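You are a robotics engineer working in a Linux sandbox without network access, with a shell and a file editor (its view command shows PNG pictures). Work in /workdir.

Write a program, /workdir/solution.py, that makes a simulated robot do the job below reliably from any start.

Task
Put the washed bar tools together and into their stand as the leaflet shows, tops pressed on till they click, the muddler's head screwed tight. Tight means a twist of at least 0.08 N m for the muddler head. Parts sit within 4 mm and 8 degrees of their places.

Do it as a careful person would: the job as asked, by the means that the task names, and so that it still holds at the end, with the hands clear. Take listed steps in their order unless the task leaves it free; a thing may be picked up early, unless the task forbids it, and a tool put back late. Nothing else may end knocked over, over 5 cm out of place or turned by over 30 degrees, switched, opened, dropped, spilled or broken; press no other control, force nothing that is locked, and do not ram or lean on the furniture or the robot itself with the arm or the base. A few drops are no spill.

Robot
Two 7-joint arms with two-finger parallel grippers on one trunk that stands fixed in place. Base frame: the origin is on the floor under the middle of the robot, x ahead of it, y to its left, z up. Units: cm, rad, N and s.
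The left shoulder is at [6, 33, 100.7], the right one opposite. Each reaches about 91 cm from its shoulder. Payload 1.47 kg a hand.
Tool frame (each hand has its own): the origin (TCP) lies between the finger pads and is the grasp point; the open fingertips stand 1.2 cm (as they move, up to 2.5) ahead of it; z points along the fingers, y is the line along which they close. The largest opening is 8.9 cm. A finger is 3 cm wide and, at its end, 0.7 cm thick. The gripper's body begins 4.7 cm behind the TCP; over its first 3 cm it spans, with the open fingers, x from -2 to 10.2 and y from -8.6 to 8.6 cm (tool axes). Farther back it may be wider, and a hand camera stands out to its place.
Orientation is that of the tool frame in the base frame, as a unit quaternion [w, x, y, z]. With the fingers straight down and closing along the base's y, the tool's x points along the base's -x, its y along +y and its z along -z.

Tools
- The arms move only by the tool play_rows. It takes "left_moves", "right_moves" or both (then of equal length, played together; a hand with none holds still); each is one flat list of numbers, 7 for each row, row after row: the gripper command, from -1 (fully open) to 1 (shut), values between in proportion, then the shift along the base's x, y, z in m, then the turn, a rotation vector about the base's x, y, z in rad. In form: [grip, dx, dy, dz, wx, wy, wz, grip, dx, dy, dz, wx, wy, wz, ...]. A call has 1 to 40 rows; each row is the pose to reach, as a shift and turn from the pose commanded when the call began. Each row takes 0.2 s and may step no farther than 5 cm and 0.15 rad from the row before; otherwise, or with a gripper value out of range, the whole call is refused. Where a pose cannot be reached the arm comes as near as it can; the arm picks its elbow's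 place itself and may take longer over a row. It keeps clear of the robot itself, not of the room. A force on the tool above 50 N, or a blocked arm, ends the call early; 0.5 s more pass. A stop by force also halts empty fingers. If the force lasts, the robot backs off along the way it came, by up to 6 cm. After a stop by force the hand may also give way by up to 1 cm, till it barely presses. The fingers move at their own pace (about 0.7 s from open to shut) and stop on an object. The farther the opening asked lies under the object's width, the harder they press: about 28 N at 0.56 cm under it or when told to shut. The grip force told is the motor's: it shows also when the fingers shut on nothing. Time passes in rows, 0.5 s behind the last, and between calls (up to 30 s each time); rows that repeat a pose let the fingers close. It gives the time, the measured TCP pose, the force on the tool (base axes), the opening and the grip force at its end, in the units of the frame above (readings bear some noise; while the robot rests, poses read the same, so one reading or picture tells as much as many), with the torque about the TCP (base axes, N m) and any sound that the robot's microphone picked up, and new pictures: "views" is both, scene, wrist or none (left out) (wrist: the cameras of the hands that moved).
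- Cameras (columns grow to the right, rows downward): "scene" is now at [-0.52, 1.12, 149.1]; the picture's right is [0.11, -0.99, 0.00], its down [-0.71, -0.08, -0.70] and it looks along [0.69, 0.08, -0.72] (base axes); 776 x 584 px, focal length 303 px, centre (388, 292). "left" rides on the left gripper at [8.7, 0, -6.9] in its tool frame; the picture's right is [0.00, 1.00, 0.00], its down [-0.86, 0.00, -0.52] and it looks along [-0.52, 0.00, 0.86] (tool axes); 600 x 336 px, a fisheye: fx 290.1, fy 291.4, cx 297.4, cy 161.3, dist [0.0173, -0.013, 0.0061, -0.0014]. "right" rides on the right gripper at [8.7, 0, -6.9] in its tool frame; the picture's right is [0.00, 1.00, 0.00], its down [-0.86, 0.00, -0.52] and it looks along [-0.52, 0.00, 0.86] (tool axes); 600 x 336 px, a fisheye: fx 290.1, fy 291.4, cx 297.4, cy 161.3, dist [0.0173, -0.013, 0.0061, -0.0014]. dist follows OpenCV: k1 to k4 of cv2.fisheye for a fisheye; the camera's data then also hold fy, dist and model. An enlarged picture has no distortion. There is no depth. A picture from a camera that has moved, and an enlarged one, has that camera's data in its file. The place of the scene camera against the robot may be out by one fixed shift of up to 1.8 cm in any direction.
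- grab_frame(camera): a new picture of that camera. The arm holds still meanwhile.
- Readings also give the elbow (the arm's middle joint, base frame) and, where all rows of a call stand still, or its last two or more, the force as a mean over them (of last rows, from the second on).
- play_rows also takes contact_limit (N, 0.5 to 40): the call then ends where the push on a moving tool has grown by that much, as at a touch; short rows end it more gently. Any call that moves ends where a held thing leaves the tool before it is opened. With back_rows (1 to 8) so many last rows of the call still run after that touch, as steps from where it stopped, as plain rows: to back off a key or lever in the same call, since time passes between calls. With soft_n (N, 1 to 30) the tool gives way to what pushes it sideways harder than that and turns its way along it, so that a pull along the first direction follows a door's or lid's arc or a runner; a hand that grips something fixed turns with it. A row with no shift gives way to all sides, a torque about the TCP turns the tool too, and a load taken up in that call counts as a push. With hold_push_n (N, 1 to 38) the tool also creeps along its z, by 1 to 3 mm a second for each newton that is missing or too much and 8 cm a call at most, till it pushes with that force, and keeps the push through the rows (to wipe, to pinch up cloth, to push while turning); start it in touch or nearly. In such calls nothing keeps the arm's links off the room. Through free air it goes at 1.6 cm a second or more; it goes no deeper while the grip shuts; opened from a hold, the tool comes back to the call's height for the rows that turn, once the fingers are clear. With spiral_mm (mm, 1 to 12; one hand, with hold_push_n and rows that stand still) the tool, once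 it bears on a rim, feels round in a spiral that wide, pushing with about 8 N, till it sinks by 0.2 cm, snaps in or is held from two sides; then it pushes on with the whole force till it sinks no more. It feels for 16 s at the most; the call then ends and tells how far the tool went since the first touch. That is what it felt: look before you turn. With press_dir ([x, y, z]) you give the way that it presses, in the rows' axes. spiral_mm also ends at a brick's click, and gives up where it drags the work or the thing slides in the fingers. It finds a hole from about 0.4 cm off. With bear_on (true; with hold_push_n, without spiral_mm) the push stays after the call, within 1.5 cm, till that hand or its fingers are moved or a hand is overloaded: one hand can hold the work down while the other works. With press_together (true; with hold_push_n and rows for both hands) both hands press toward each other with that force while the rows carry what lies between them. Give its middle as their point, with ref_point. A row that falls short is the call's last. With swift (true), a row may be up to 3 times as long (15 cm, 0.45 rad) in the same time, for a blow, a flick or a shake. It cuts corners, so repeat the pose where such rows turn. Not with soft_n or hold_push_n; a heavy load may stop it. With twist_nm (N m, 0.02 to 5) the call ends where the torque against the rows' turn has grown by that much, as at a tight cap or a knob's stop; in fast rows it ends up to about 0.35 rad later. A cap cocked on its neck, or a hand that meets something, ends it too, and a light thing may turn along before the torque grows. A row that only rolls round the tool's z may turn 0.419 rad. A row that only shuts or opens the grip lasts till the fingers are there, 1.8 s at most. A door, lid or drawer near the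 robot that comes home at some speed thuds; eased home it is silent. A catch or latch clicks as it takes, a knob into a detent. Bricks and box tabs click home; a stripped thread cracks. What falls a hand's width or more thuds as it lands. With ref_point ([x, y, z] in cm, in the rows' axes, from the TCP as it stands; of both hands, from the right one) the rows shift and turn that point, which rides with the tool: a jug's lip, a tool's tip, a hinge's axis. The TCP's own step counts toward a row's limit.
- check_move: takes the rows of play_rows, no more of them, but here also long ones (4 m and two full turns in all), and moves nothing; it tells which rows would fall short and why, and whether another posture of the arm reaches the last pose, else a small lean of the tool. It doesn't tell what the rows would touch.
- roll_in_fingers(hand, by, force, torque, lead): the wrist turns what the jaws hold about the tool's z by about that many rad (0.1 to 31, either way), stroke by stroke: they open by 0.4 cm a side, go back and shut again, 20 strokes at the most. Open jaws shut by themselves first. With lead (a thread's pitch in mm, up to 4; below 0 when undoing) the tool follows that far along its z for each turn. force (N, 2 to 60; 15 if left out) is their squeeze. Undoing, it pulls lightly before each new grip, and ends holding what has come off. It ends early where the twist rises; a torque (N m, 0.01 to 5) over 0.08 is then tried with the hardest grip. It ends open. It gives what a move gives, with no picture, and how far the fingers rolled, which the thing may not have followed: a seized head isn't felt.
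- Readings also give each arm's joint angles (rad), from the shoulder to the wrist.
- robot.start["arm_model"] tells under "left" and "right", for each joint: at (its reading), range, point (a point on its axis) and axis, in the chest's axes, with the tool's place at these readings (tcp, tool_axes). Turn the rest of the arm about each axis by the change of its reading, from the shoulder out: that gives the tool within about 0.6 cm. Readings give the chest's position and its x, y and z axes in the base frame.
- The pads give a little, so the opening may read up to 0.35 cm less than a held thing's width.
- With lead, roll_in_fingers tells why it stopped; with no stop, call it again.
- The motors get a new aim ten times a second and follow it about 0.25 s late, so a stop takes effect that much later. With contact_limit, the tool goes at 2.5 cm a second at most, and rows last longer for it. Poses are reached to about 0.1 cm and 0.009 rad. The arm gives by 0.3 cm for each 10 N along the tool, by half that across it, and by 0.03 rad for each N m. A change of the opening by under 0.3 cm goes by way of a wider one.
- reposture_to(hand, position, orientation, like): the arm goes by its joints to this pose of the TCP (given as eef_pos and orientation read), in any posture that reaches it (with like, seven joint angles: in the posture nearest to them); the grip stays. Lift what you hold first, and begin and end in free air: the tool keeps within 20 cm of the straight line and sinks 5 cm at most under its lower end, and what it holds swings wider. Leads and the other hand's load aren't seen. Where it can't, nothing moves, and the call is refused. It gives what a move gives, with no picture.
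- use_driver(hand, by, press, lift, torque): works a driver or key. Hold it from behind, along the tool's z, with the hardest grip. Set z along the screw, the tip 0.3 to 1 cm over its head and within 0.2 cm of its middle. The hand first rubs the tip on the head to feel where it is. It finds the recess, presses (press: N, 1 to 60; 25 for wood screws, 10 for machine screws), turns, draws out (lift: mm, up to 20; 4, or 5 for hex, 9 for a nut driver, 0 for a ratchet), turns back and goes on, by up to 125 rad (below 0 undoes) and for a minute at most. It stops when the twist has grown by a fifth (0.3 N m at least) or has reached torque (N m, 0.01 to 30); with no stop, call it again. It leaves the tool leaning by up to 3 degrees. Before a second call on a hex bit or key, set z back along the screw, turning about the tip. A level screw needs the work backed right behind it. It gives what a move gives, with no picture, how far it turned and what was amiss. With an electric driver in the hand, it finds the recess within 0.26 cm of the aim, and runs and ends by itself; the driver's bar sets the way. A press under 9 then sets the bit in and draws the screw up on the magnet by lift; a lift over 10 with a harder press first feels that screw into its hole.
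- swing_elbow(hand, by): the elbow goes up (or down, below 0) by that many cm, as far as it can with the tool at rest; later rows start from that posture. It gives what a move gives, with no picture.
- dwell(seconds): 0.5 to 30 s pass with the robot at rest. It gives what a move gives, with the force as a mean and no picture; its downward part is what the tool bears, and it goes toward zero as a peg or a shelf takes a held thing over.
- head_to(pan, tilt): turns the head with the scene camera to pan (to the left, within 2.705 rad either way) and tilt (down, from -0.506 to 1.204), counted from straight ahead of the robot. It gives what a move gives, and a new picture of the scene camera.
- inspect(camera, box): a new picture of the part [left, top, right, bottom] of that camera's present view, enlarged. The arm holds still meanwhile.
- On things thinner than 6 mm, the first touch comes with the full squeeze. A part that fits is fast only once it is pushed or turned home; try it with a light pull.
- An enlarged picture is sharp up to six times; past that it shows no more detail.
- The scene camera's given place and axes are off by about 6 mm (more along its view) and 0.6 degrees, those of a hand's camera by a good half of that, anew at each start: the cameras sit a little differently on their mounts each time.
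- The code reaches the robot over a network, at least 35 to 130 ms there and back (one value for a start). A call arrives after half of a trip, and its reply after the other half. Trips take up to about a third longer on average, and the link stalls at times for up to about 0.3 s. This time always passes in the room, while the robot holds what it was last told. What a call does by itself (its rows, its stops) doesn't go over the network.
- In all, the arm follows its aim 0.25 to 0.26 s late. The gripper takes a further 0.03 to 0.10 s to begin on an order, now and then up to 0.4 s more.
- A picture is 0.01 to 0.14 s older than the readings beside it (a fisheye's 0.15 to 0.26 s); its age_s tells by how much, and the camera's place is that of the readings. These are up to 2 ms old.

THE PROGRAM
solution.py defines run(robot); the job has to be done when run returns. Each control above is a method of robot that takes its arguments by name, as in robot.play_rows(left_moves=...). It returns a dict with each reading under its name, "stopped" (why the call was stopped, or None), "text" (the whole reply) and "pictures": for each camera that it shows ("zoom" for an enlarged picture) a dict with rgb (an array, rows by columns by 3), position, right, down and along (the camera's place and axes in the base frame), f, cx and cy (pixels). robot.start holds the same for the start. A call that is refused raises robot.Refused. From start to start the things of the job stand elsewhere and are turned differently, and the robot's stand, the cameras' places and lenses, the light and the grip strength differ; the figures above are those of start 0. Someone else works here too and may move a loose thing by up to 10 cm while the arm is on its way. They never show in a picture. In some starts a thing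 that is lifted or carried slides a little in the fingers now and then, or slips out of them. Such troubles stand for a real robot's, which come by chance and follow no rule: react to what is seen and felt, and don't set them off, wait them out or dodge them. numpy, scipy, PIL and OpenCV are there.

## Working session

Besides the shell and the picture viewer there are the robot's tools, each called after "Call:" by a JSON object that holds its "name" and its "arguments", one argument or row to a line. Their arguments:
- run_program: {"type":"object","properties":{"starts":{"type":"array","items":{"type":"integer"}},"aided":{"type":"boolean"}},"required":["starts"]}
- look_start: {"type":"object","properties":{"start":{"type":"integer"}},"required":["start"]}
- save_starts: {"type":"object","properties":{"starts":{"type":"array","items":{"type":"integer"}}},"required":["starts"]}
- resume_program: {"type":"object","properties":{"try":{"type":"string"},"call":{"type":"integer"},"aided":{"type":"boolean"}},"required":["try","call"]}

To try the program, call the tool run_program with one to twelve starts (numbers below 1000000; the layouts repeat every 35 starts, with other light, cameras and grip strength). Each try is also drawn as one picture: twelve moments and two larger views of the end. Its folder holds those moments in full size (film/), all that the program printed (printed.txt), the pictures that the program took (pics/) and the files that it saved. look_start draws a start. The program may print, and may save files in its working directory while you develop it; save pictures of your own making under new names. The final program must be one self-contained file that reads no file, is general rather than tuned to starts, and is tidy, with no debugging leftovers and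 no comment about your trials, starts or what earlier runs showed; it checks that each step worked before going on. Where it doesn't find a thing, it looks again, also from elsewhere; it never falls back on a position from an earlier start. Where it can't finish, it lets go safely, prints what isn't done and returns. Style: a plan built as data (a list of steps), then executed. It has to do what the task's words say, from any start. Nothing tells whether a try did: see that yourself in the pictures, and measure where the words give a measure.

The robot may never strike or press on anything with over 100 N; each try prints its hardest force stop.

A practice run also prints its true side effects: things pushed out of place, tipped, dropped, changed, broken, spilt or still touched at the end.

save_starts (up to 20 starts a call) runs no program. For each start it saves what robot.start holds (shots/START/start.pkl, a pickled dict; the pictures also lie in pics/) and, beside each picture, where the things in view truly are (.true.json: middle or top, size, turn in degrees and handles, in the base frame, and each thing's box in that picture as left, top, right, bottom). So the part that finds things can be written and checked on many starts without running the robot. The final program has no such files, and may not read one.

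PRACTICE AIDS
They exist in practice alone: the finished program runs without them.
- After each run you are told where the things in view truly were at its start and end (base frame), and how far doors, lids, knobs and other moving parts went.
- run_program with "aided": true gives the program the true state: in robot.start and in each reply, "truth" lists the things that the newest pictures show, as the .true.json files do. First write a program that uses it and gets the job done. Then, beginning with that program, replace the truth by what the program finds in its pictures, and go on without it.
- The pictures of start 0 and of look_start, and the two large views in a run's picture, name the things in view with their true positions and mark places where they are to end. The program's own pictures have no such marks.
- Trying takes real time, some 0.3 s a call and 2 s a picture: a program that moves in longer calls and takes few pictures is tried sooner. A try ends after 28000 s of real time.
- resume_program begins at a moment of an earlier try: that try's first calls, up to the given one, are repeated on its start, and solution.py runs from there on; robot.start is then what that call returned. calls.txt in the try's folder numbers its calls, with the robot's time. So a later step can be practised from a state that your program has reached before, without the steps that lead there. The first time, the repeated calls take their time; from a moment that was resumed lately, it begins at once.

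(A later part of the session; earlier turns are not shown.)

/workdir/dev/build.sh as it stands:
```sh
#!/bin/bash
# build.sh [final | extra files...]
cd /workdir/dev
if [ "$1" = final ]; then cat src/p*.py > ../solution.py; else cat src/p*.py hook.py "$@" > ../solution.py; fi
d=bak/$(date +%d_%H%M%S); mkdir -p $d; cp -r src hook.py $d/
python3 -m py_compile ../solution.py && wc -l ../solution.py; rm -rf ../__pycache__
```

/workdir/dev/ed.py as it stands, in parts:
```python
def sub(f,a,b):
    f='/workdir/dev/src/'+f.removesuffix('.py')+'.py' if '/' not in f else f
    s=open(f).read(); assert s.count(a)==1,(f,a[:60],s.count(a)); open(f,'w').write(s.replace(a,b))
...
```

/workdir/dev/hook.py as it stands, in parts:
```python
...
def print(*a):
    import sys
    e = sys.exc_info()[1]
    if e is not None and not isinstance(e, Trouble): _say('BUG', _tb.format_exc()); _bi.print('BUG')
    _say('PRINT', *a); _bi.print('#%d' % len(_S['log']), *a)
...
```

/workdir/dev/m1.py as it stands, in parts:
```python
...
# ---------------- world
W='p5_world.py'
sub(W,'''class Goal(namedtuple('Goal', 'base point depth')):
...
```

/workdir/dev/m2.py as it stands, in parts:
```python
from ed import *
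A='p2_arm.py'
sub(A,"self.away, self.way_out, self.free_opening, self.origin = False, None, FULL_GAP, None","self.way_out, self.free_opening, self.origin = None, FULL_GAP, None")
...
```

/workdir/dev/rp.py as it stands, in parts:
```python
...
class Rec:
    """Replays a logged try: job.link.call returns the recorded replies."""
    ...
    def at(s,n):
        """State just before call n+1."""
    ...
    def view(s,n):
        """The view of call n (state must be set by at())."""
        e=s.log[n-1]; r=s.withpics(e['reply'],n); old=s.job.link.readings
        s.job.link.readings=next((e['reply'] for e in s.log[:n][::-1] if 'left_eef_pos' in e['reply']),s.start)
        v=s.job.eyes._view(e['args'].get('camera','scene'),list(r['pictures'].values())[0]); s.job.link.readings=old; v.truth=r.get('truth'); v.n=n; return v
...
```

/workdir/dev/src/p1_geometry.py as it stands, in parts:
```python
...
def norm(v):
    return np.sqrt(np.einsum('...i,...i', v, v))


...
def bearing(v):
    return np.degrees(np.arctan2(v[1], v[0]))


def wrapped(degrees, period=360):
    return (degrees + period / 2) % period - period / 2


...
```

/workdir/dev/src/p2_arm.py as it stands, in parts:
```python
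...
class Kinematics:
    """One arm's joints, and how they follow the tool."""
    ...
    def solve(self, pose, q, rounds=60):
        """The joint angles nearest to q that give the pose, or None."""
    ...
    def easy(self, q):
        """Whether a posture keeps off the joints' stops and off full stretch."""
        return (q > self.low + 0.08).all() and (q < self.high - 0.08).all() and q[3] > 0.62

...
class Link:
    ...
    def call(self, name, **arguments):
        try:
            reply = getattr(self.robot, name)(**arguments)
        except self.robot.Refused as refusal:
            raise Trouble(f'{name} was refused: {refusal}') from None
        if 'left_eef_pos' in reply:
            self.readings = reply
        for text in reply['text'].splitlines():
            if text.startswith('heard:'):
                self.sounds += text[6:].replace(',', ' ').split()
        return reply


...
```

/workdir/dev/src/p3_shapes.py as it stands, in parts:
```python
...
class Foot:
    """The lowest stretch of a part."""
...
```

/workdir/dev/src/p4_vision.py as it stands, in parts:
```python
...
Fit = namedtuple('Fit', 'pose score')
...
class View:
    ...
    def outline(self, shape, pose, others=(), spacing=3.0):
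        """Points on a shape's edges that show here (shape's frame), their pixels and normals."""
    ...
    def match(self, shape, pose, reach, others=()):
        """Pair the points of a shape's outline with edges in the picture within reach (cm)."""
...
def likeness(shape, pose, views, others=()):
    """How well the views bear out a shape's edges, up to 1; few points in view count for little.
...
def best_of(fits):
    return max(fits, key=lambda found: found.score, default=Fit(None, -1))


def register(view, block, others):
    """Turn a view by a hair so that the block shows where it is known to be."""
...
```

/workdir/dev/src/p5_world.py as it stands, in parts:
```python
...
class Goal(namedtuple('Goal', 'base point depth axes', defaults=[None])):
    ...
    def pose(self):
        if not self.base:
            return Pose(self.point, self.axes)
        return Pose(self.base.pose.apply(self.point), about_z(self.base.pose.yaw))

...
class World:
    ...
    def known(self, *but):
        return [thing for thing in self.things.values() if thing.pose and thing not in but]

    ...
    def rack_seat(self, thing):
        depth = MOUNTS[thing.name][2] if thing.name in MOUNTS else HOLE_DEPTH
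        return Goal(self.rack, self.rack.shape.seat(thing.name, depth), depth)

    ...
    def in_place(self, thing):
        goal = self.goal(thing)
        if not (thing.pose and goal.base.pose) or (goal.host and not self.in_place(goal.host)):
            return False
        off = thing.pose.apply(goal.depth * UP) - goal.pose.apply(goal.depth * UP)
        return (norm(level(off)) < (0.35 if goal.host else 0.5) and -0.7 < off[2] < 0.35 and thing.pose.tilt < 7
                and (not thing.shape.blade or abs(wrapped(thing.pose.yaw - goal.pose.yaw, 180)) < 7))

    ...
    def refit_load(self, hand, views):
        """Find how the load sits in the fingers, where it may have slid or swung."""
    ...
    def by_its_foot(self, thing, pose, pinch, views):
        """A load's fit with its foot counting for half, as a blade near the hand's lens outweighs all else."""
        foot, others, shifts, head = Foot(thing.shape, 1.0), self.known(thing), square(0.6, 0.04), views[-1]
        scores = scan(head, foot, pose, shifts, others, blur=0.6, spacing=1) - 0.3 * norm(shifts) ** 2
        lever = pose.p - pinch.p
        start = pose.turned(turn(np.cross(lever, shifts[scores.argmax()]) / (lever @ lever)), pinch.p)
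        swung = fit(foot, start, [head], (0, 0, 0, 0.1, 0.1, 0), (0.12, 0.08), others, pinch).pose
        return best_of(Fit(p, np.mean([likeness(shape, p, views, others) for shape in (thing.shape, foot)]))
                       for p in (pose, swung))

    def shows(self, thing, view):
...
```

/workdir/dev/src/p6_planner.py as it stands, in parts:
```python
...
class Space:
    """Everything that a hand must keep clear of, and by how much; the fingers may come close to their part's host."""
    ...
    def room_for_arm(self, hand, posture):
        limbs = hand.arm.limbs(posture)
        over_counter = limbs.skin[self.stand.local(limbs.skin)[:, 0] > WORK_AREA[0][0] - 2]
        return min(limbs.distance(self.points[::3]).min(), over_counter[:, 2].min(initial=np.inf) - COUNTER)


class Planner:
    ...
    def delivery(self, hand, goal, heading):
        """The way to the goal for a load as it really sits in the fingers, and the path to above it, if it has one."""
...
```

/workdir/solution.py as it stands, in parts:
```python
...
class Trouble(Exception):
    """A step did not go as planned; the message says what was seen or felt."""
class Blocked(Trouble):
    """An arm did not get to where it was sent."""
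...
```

View /tmp/b1.png

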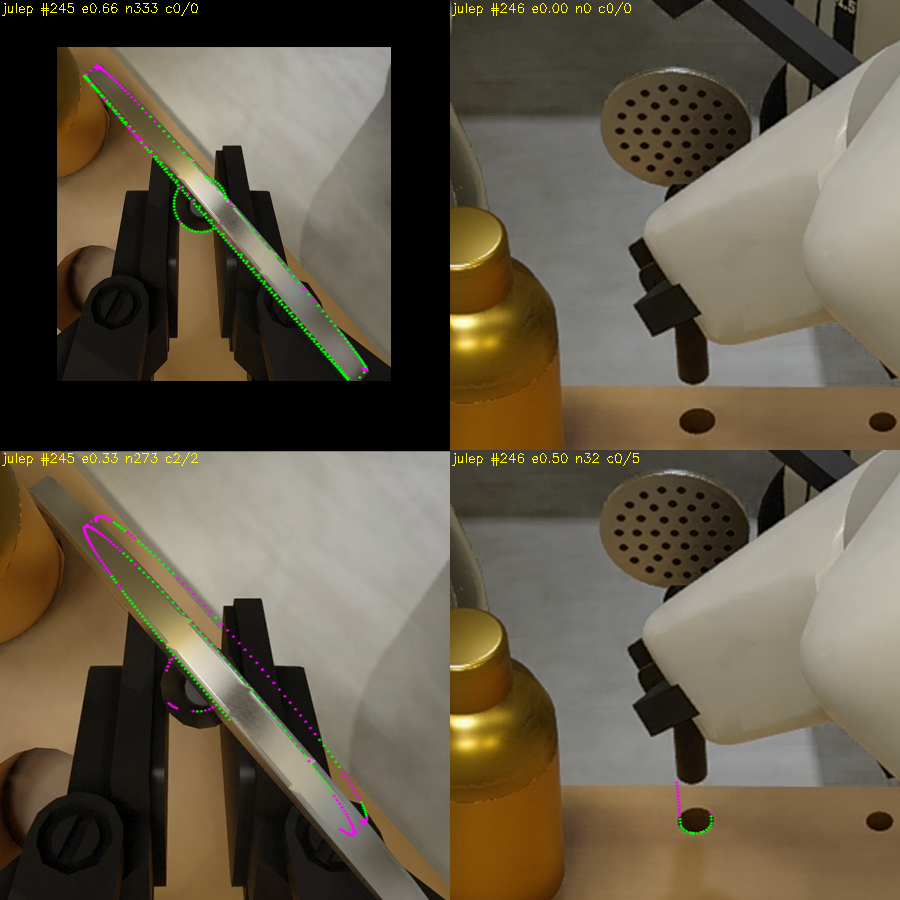

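```bash
cd /workdir/dev; cat > b2.py <<'EOF'
from rp import *
import sys,re
kinds=sys.argv[2].split(',')
for d in sorted(glob.glob('/workdir/runs/%s_start*'%sys.argv[1])):
    run=d.split('/')[-1]; r=Rec(run)
    for l in open(d+'/trace.txt'):
        m=re.match(r'#(\d+) \S+ in hand (\w+)',l)
        if not m or m.group(2) not in kinds: continue
        n=int(m.group(1)); j=r.at(n-1); w=j.world
        hand=[h for h in j.hands if h.load][0]; t=hand.load
        V=[r.view(n-1),r.view(n)]
        b=min((w.stand,w.rack),key=lambda b:norm(b.middle-t.middle)); register(V[1],b,w.known(b))
        T=[x for v in V for x in (v.truth or []) if t.kind.split()[-1] in x['name']]
        T=min(T,key=lambda x:norm(np.array(x['centre'])-t.middle),default=None)
        p0=hand.pose@hand.hold; t0=time.time(); w.refit_load(hand,V)
        nf=[len(v.outline(Foot(t.shape,1.0),t.pose,w.known(t))[0]) for v in V]
        print(run,n,t.name,'moved',(t.pose.p-p0.p).round(2),'err',T and (t.middle-T['centre']).round(2),'tilt %.1f/%s'%(t.pose.tilt,T and T.get('tilt')),'yaw %.0f/%s'%(wrapped(t.pose.yaw,180),T and wrapped(T['yaw']+90,180)),nf,'%.0fs'%(time.time()-t0))
EOF
cat > _e.py <<'EOF'
from ed import *
sub('p5_world.py','''        """A load's fit with its foot counting for half, as a blade near the hand's lens outweighs all else."""
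''','''        """A load's fit with its foot, if in view, counting for half, as a blade near the lens outweighs all else."""
''')
sub('p5_world.py','''        return best_of(Fit(p, np.mean([likeness(shape, p, views, others) for shape in (thing.shape, foot)]))
                       for p in (pose, swung))
''','''
        def rated(option):
            in_view = min(1, sum(len(view.outline(foot, option, others)[0]) for view in views) / 20)
            likenesses = [likeness(shape, option, views, others) for shape in (thing.shape, foot)]
            return Fit(option, np.average(likenesses, weights=(1, in_view)))

        return best_of(map(rated, (pose, swung)))
''')
EOF
cat ed.py; OMP_NUM_THREADS=1 python3 b2.py 021 julep,stirrer > /tmp/old.txt; python3 _e.py; OMP_NUM_THREADS=1 python3 b2.py 021 julep,stirrer > /tmp/new.txt; cat /tmp/new.txt; echo; diff <(sed 's/ [0-9]*s$//' /tmp/old.txt) <(sed 's/ [0-9]*s$//' /tmp/new.txt)
```

```text
def sub(f,a,b):
    f='/workdir/dev/src/'+f.removesuffix('.py')+'.py' if '/' not in f else f
    s=open(f).read(); assert s.count(a)==1,(f,a[:60],s.count(a)); open(f,'w').write(s.replace(a,b))
def span(f,a,b,new):
    """replace from start of a up to (not including) b; b None = to the end"""
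    f='/workdir/dev/src/'+f.removesuffix('.py')+'.py' if '/' not in f else f
    s=open(f).read(); assert s.count(a)==1,(f,a[:60],s.count(a)); i=s.index(a); j=s.index(b,i) if b else len(s); open(f,'w').write(s[:i]+new+s[j:])
021_start50 177 stirrer 2 moved [ 0.04  0.07 -0.  ] err [ 0.02  0.01 -0.03] tilt 0.1/0 yaw -1/0.0 [11, 20] 0s
021_start50 246 julep moved [-0.02 -0.01  0.  ] err [ 0.02  0.04 -0.02] tilt 0.1/0 yaw -0/0.0 [0, 0] 0s
021_start50 317 julep moved [ 0.04 -0.04 -0.58] err [ 0.06 -0.04 -0.01] tilt 0.3/0 yaw -4/-3.0 [0, 23] 1s
021_start50 348 julep moved [ 0. -0.  0.] err [ 0.01 -0.   -0.02] tilt 0.1/0 yaw -0/0.0 [0, 0] 0s
021_start50 386 stirrer 1 moved [ 0.07  0.02 -0.  ] err [ 0.13 -0.01 -0.03] tilt 0.2/0 yaw 1/0.0 [11, 20] 0s
021_start71 212 stirrer 2 moved [ 0.02  0.05 -0.  ] err [ 0.01  0.05 -0.02] tilt 0.2/0 yaw -1/0.0 [17, 26] 0s
021_start71 243 julep moved [ 0.02 -0.05  0.  ] err [-0.01 -0.02 -0.01] tilt 0.4/0 yaw -1/0.0 [0, 0] 0s
021_start71 252 julep moved [-0.03  0.05  0.  ] err [-0.07 -0.03  0.01] tilt 0.6/1 yaw -0/0.0 [0, 23] 0s
021_start71 281 stirrer 1 moved [ 0.05  0.04 -0.  ] err [0.   0.06 0.06] tilt 0.1/0 yaw -0/0.0 [16, 27] 0s
021_start72 167 stirrer 2 moved [ 0.11 -0.    0.  ] err [ 0.09 -0.03  0.  ] tilt 0.3/0 yaw -2/0.0 [14, 27] 0s
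021_start72 235 julep moved [-0.02  0.01  0.  ] err [ 0.1   0.13 -0.06] tilt 0.1/0 yaw -0/0.0 [0, 20] 0s
021_start72 268 stirrer 1 moved [0.13 0.02 0.  ] err [0.13 0.02 0.02] tilt 0.5/0 yaw 0/0.0 [12, 27] 0s
021_start73 173 stirrer 2 moved [-0.02 -0.12 -0.  ] err [ 0.1  -0.09 -0.02] tilt 0.3/0 yaw 2/-1.0 [17, 22] 0s
021_start73 238 julep moved [0.05 0.03 0.  ] err [ 0.09 -0.   -0.01] tilt 0.4/0 yaw -0/-1.0 [0, 26] 0s
021_start73 271 stirrer 1 moved [ 0.04  0.   -0.  ] err [ 0.07 -0.04 -0.05] tilt 0.7/0 yaw 2/0.0 [13, 22] 0s
021_start74 167 stirrer 2 moved [ 0.07 -0.   -0.  ] err [-0.09 -0.01 -0.04] tilt 0.2/0 yaw 1/0.0 [12, 23] 0s
021_start74 233 julep moved [-0.05  0.06  0.  ] err [-0.06 -0.05 -0.01] tilt 0.2/0 yaw -0/0.0 [0, 27] 0s
021_start74 264 stirrer 1 moved [ 0.07  0.06 -0.  ] err [-0.05  0.06  0.07] tilt 0.2/0 yaw 1/0.0 [16, 23] 0s
021_start75 165 stirrer 2 moved [ 0.01  0.08 -0.  ] err [0.02 0.01 0.03] tilt 0.2/0 yaw -2/-1.0 [17, 23] 0s
021_start75 200 julep moved [-0.  0.  0.] err [ 0.03 -0.06 -0.03] tilt 0.3/1 yaw -1/-3.0 [0, 26] 0s
021_start75 233 stirrer 1 moved [ 0.03  0.03 -0.  ] err [ 0.05  0.07 -0.06] tilt 0.3/0 yaw -0/0.0 [17, 24] 0s
021_start76 174 stirrer 2 moved [ 0.11 -0.03  0.  ] err [ 0.05 -0.02  0.05] tilt 0.6/1 yaw 0/0.0 [10, 19] 2s
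021_start76 205 julep moved [-0.03 -0.03  0.  ] err [ 0.02  0.02 -0.07] tilt 0.4/0 yaw -0/0.0 [0, 23] 0s
021_start76 236 stirrer 1 moved [ 0.07 -0.06 -0.  ] err [ 0.03 -0.02 -0.04] tilt 0.1/0 yaw 1/0.0 [11, 20] 2s
021_start78 174 stirrer 2 moved [ 0.01 -0.03 -0.  ] err [ 0.02 -0.07  0.01] tilt 0.3/0 yaw -1/0.0 [17, 26] 0s
021_start78 206 julep moved [0.03 0.01 0.  ] err [-0.01 -0.1  -0.06] tilt 0.1/0 yaw 0/0.0 [0, 30] 0s
021_start78 238 stirrer 1 moved [ 0.04 -0.   -0.  ] err [ 0.02 -0.06  0.01] tilt 0.4/0 yaw 1/0.0 [17, 26] 0s
021_start80 175 stirrer 2 moved [-0.02 -0.01  0.  ] err [ 0.04 -0.08 -0.02] tilt 0.3/0 yaw 1/0.0 [14, 22] 0s
021_start80 208 julep moved [0.01 0.02 0.  ] err [ 0.02 -0.03  0.04] tilt 0.4/0 yaw -0/-1.0 [0, 26] 0s
021_start80 237 stirrer 1 moved [ 0.07 -0.02  0.  ] err [ 0.09 -0.02  0.03] tilt 0.2/0 yaw 1/0.0 [14, 23] 0s
021_start86 185 stirrer 2 moved [ 0.    0.03 -0.  ] err [-0.02 -0.08  0.04] tilt 0.4/0 yaw 1/0.0 [11, 26] 0s
021_start86 215 julep moved [-0.    0.02 -0.  ] err [-0.01 -0.07 -0.02] tilt 0.3/0 yaw 0/0.0 [0, 31] 0s
021_start86 248 stirrer 1 moved [ 0. -0. -0.] err [-0.05 -0.07  0.01] tilt 0.3/0 yaw 0/0.0 [12, 26] 0s

2c2
< 021_start50 246 julep moved [-0.37 -0.05 -2.29] err [ 0.03  0.09 -2.32] tilt 3.1/0 yaw -0/0.0 [5, 24]
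---
> 021_start50 246 julep moved [-0.02 -0.01  0.  ] err [ 0.02  0.04 -0.02] tilt 0.1/0 yaw -0/0.0 [0, 0]
4c4
< 021_start50 348 julep moved [-0.36  0.01 -2.26] err [-0.02  0.04 -2.29] tilt 2.7/0 yaw -0/0.0 [2, 22]
---
> 021_start50 348 julep moved [ 0. -0.  0.] err [ 0.01 -0.   -0.02] tilt 0.1/0 yaw -0/0.0 [0, 0]
```

```bash
cd /workdir/dev; awk -F'[# ]' '$2>=700 && $2<=770' ../runs/021_start71/trace.txt | cut -c1-200; cat > b3.py <<'EOF'
from rp import *
import sys
run,n=sys.argv[1],int(sys.argv[2])
r=Rec(run); j=r.at(n); w=j.world; P=j.planner
hand=[h for h in j.hands if h.load][0]; t=hand.load
goal=w.rack_seat(t) if len(sys.argv)>4 else w.goal(t)
heading=float(sys.argv[3])
print(hand.name,t.name,hand.joints,hand.aim.p,bearing(hand.aim.axis),180-hand.aim.tilt)
_f=Kinematics.follow
def f2(s,q,poses):
    r=_f(s,q,poses)
    if len(poses)>8:
        if r: print('   ok',len(poses),min(Space(w,t).room_for_arm(hand,x) for x in r[::3]))
        else:
            for i,p in enumerate(poses):
                new=s.solve(p,q,8)
                if new is None or not s.easy(new) or np.abs(new-q).max()>.6: print('   fail',i,len(poses),p.p.round(0),q.round(2),new if new is None else new.round(2)); break
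                q=new
    return r
Kinematics.follow=f2
way,path=P.delivery(hand,goal,heading); print(way.posture,path and [p.p for p in path])
print(hand.arm.low,hand.arm.high)
EOF
OMP_NUM_THREADS=1 python3 b3.py 021_start50 279 84 rack | head -30
```

```text
#700 t1145 close_on pick 2 gap 1.16 of 1.18 F[-0.2 -0.6 -1. ] (1s)
#706 t1160 in hand pick 2 [55.05 0.93 86.39] tilt 1.5 yaw -70 moved [ 0.15 -0.14  0.  ] score 0.82 n2 TRUE d[ 0.01 -0.06 -0.01] yaw -69.0 {'tilt': 0}
#711 t1170    play_rows right {'contact_limit': 3} [] stopped in row 27 (right hand): the force on the tool changed by as much as was asked; the [55.23, 0.9, 90.31] F [0.2, 0.5, 0.9] T [0.0, 0.0, 0.0]
#711 t1170 lower pick 2 True short -0.04 off [0.05 0.  ] (4s)
#715 t1174 confirm pick 2 [55.05 1.27 80.80] tilt 3.6 yaw -70 score 0.83 TRUE d[ 0.    0.03 -0.  ] yaw -69.0 {'tilt': 3} stand [61.32  6.71] (2s)
#719 t1181 ===== put pick 3
#719 t1181 transfer pick 3 right p42 h19 r1.6 o3.0 -> right p40 h77 r0.8 o3.0 (0s)
#726 t1192 confirm pick 3 [55.08 -13.71 80.60] tilt 2.2 yaw -2 score 0.91 TRUE d[-0.04 -0.03  0.  ] yaw -2.0 {'tilt': 2} stand [61.21  6.74] (1s)
#731 t1199 close_on pick 3 gap 1.19 of 1.18 F[ 0.6 -0.7 -0.4] (1s)
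#733 t1211 REFUSED reposture_to reposture_to was refused: it found no way there; nothing moved
#733 t1211 PRINT reposture_to was refused: it found no way there; nothing moved
#738 t1222 in hand pick 3 [55.00 -13.86 86.30] tilt 1.1 yaw -15 moved [-0.1   0.03  0.1 ] score 0.87 n2 TRUE d[-0.02  0.07  0.1 ] yaw -15.0 {'tilt': 1}
#742 t1231    play_rows right {'contact_limit': 3} [] stopped in row 26 (right hand): the force on the tool changed by as much as was asked; the [53.97, -13.86, 90.21] F [0.8, 0.2, 0.4] T [-0.01, -0.0
#742 t1231 lower pick 3 True short 0.11 off [-0.07 -0.01] (5s)
#746 t1234 confirm pick 3 [54.89 -13.82 80.60] tilt 3.1 yaw -16 score 0.96 TRUE d[-0.12  0.03 -0.  ] yaw -14.0 {'tilt': 2} stand [61.21  6.74] (2s)
#750 t1240 ===== put pick 3
#750 t1240 transfer pick 3 right p37 h23 r1.6 o3.0 -> right p40 h77 r0.8 o3.0 (0s)
#757 t1251 confirm pick 3 [54.87 -13.87 80.60] tilt 3.0 yaw -16 score 0.96 TRUE d[-0.14 -0.02 -0.  ] yaw -14.0 {'tilt': 2} stand [61.21  6.74] (2s)
#762 t1256 close_on pick 3 gap 1.17 of 1.18 F[-1.3  1.1 -0.3] (1s)
#768 t1267 in hand pick 3 [54.94 -2.32 86.42] tilt 0.9 yaw 38 moved [-0.04  0.09  0.  ] score 0.88 n2 TRUE d[-0.06 -0.09  0.02] yaw 39.0 {'tilt': 1}
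right julep [ 0.48   0.503  0.387  1.915  1.04  -0.433 -0.962] [61.549  6.479 94.208] 28.758828465077716 55.2951329084394
   fail 10 20 [ 58.  -7. 102.] [-0.77  0.75  1.61  1.83  2.23 -0.46 -2.97] None
   fail 9 21 [ 58.  -6. 102.] [-0.71  0.74  1.56  1.78  2.24 -0.45 -2.96] None
   fail 8 22 [ 68.  -3. 102.] [-0.3   0.8   1.24  1.38  2.22 -0.52 -2.93] None
   fail 7 22 [ 66.  -2. 102.] [-0.26  0.66  1.13  1.5   2.23 -0.43 -2.76] [-0.38  0.83  1.32  1.42  2.23 -0.54 -3.  ]
   fail 13 22 [ 57.  -9. 102.] [-0.82  1.03  1.81  1.88  1.99 -0.65 -2.93] None
   fail 10 22 [ 68.  -2. 102.] [-0.16  0.86  1.15  1.2   2.2  -0.57 -2.92] None
   fail 7 22 [ 65.  -3. 102.] [-0.32  0.67  1.19  1.52  2.23 -0.44 -2.8 ] [-0.44  0.86  1.38  1.44  2.23 -0.55 -3.05]
   fail 8 20 [ 56.  -4. 103.] [-0.65  0.47  1.43  1.83  2.41 -0.33 -2.85] [-0.81  0.6   1.6   1.87  2.4  -0.39 -3.  ]
   fail 8 20 [ 56.  -4. 104.] [-0.65  0.47  1.43  1.79  2.49 -0.35 -2.93] [-0.81  0.6   1.6   1.84  2.46 -0.41 -3.05]
   fail 8 22 [ 57.  -2. 105.] [-0.39  0.37  1.17  1.71  2.52 -0.35 -2.82] [-0.65  0.46  1.42  1.76  2.57 -0.38 -3.01]
   fail 8 22 [ 57.  -2. 106.] [-0.4   0.38  1.18  1.68  2.55 -0.38 -2.86] [-0.64  0.45  1.42  1.73  2.61 -0.4  -3.05]
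   fail 9 24 [ 57.  -2. 107.] [-0.39  0.37  1.18  1.64  2.6  -0.41 -2.91] None
   fail 10 20 [ 58.  -7. 102.] [-0.77  0.75  1.61  1.83  2.23 -0.46 -2.97] None
   fail 9 21 [ 58.  -6. 102.] [-0.71  0.74  1.56  1.78  2.24 -0.45 -2.96] None
   fail 8 22 [ 68.  -3. 102.] [-0.3   0.8   1.24  1.38  2.22 -0.52 -2.93] None
   fail 7 22 [ 66.  -2. 102.] [-0.26  0.66  1.13  1.5   2.23 -0.43 -2.76] [-0.38  0.83  1.32  1.42  2.23 -0.54 -3.  ]
   fail 13 22 [ 57.  -9. 102.] [-0.82  1.03  1.81  1.88  1.99 -0.65 -2.93] None
   fail 10 22 [ 68.  -2. 102.] [-0.16  0.86  1.15  1.2   2.2  -0.57 -2.92] None
   fail 7 22 [ 65.  -3. 102.] [-0.32  0.67  1.19  1.52  2.23 -0.44 -2.8 ] [-0.44  0.86  1.38  1.44  2.23 -0.55 -3.05]
   fail 8 20 [ 56.  -4. 103.] [-0.65  0.47  1.43  1.83  2.41 -0.33 -2.85] [-0.81  0.6   1.6   1.87  2.4  -0.39 -3.  ]
   fail 8 20 [ 56.  -4. 104.] [-0.65  0.47  1.43  1.79  2.49 -0.35 -2.93] [-0.81  0.6   1.6   1.84  2.46 -0.41 -3.05]
   fail 8 22 [ 57.  -2. 105.] [-0.39  0.37  1.17  1.71  2.52 -0.35 -2.82] [-0.65  0.46  1.42  1.76  2.57 -0.38 -3.01]
   fail 8 22 [ 57.  -2. 106.] [-0.4   0.38  1.18  1.68  2.55 -0.38 -2.86] [-0.64  0.45  1.42  1.73  2.61 -0.4  -3.05]
   fail 9 24 [ 57.  -2. 107.] [-0.39  0.37  1.18  1.64  2.6  -0.41 -2.91] None
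   fail 10 20 [ 58.  -7. 102.] [-0.77  0.75  1.61  1.83  2.23 -0.46 -2.97] None
   fail 9 21 [ 58.  -6. 102.] [-0.71  0.74  1.56  1.78  2.24 -0.45 -2.96] None
   fail 8 22 [ 68.  -3. 102.] [-0.3   0.8   1.24  1.38  2.22 -0.52 -2.93] None
   fail 7 22 [ 66.  -2. 102.] [-0.26  0.66  1.13  1.5   2.23 -0.43 -2.76] [-0.38  0.83  1.32  1.42  2.23 -0.54 -3.  ]
   fail 13 22 [ 57.  -9. 102.] [-0.82  1.03  1.81  1.88  1.99 -0.65 -2.93] None
```

```bash
cd /workdir/dev; cat > _e.py <<'EOF'
from ed import *
sub('p2_arm.py',"raise Trouble(f'{name} was refused: {refusal}') from None","raise Blocked(f'{name} was refused: {refusal}') from None")
sub('p5_world.py',"abs(wrapped(thing.pose.yaw - goal.pose.yaw, 180)) < 7))","abs(wrapped(thing.pose.yaw - goal.pose.yaw, 180)) < 6))")
EOF
python3 _e.py; ./build.sh final; cat > unused.py <<'EOF'
import ast,re,collections
s=open('/workdir/solution.py').read(); t=ast.parse(s)
names=collections.Counter(re.findall(r'[A-Za-z_]\w*',s))
defs=set()
for n in ast.walk(t):
    if isinstance(n,(ast.FunctionDef,ast.ClassDef)): defs.add(n.name)
    elif isinstance(n,ast.Name) and isinstance(n.ctx,ast.Store): defs.add(n.id)
    elif isinstance(n,ast.Attribute) and isinstance(n.ctx,ast.Store): defs.add(n.attr)
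    elif isinstance(n,ast.arg): defs.add(n.arg)
print('once:',[d for d in defs if names[d]==1])
for f in ast.walk(t):
    if isinstance(f,ast.FunctionDef):
        loads={n.id for n in ast.walk(f) if isinstance(n,ast.Name) and isinstance(n.ctx,ast.Load)}
        st={n.id for n in ast.walk(f) if isinstance(n,ast.Name) and isinstance(n.ctx,ast.Store)}|{a.arg for a in f.args.args}
        u=st-loads-{'_','self'}
        if u: print(f.name,u)
print('long',[i+1 for i,l in enumerate(s.splitlines()) if len(l)>120])
EOF
python3 unused.py; grep -n "#" ../solution.py | grep -v -- "-----" | cut -c1-170; OMP_NUM_THREADS=1 timeout 400 python3 dry.py 0 12
```

```text
2561 ../solution.py
once: ['__matmul__', '__add__', '__getitem__']
patches {'eye'}
patches {'eye'}
edges {'eye'}
hides {'margin'}
press {'goal'}
long []
17:# Geometry
195:# Arms and grippers
436:# The shapes of the things
449:# Bounds on log(red / green), log(blue / green) and log(brightness / the picture's median).
708:# Pictures, and fitting shapes to them
1025:# Finding a part that lies at any tilt
1115:# Keeping track of where things are
1120:# Other things that may stand near, with the corners of the part of the counter to search, from the stand.
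1123:# Parts that go on other parts: the host, the height of the part's foot on it, and how deep the two overlap.
1503:# Planning grips and paths that touch nothing else
1506:# For each kind: heights of the fingers' lowest corner over its foot, and leans of the tool, best first.
1514:# Boxes in the stand's frame that are taken to be full of other things.
1517:# Heights on the handle and leans of the tool for holding it while its head is screwed on.
1522:# For parts that are hard to get at: leans of the tool against the axis, and depths of the axis between the fingers.
1946:# Looking around
2151:# Handling the parts
2154:# Where to try a part's foot, from where the pictures put it.
2451:                turner.play(back)  # It has started askew: undo this stroke.
2492:# The plan
2519:# The front row bars the way to the muddler, so the back rows are checked and mended before it is begun.
2522:PATIENCE = 4500  # s
0 [56. -8.] 7s tight pick 3 right p40 h4 r1.6 right p40 h80 r0.5; !all done
1 [61. -8.] 10s !all done
2 [66. -8.] 12s tight stirrer 2 right p33 h-8 r0.6 right p33 h-12 r0.7; tight julep right p46 h46 r0.5 right p46 h42 r1.6; aside small thimble -13,4; !all done
3 [71. -8.] 10s aside large thimble -13,5; !all done
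4 [56. -3.] 9s aside large thimble -13,4; tight pick 3 right p40 h10 r1.6 right p40 h70 r0.5; !all done
5 [61. -3.] 9s aside reamer -11,-37; !all done
6 [66. -3.] 8s !all done
7 [71. -3.] 9s aside reamer -9,-39; !all done
8 [56.  2.] 11s aside reamer -7,-39; !all done
9 [61.  2.] 8s tight pick 3 left p25 h-45 r1.6 left p25 h-55 r0.5; !all done
10 [66.  2.] 8s aside large thimble -13,5; !all done
11 [71.  2.] 11s aside reamer 5,-39; !all done
```

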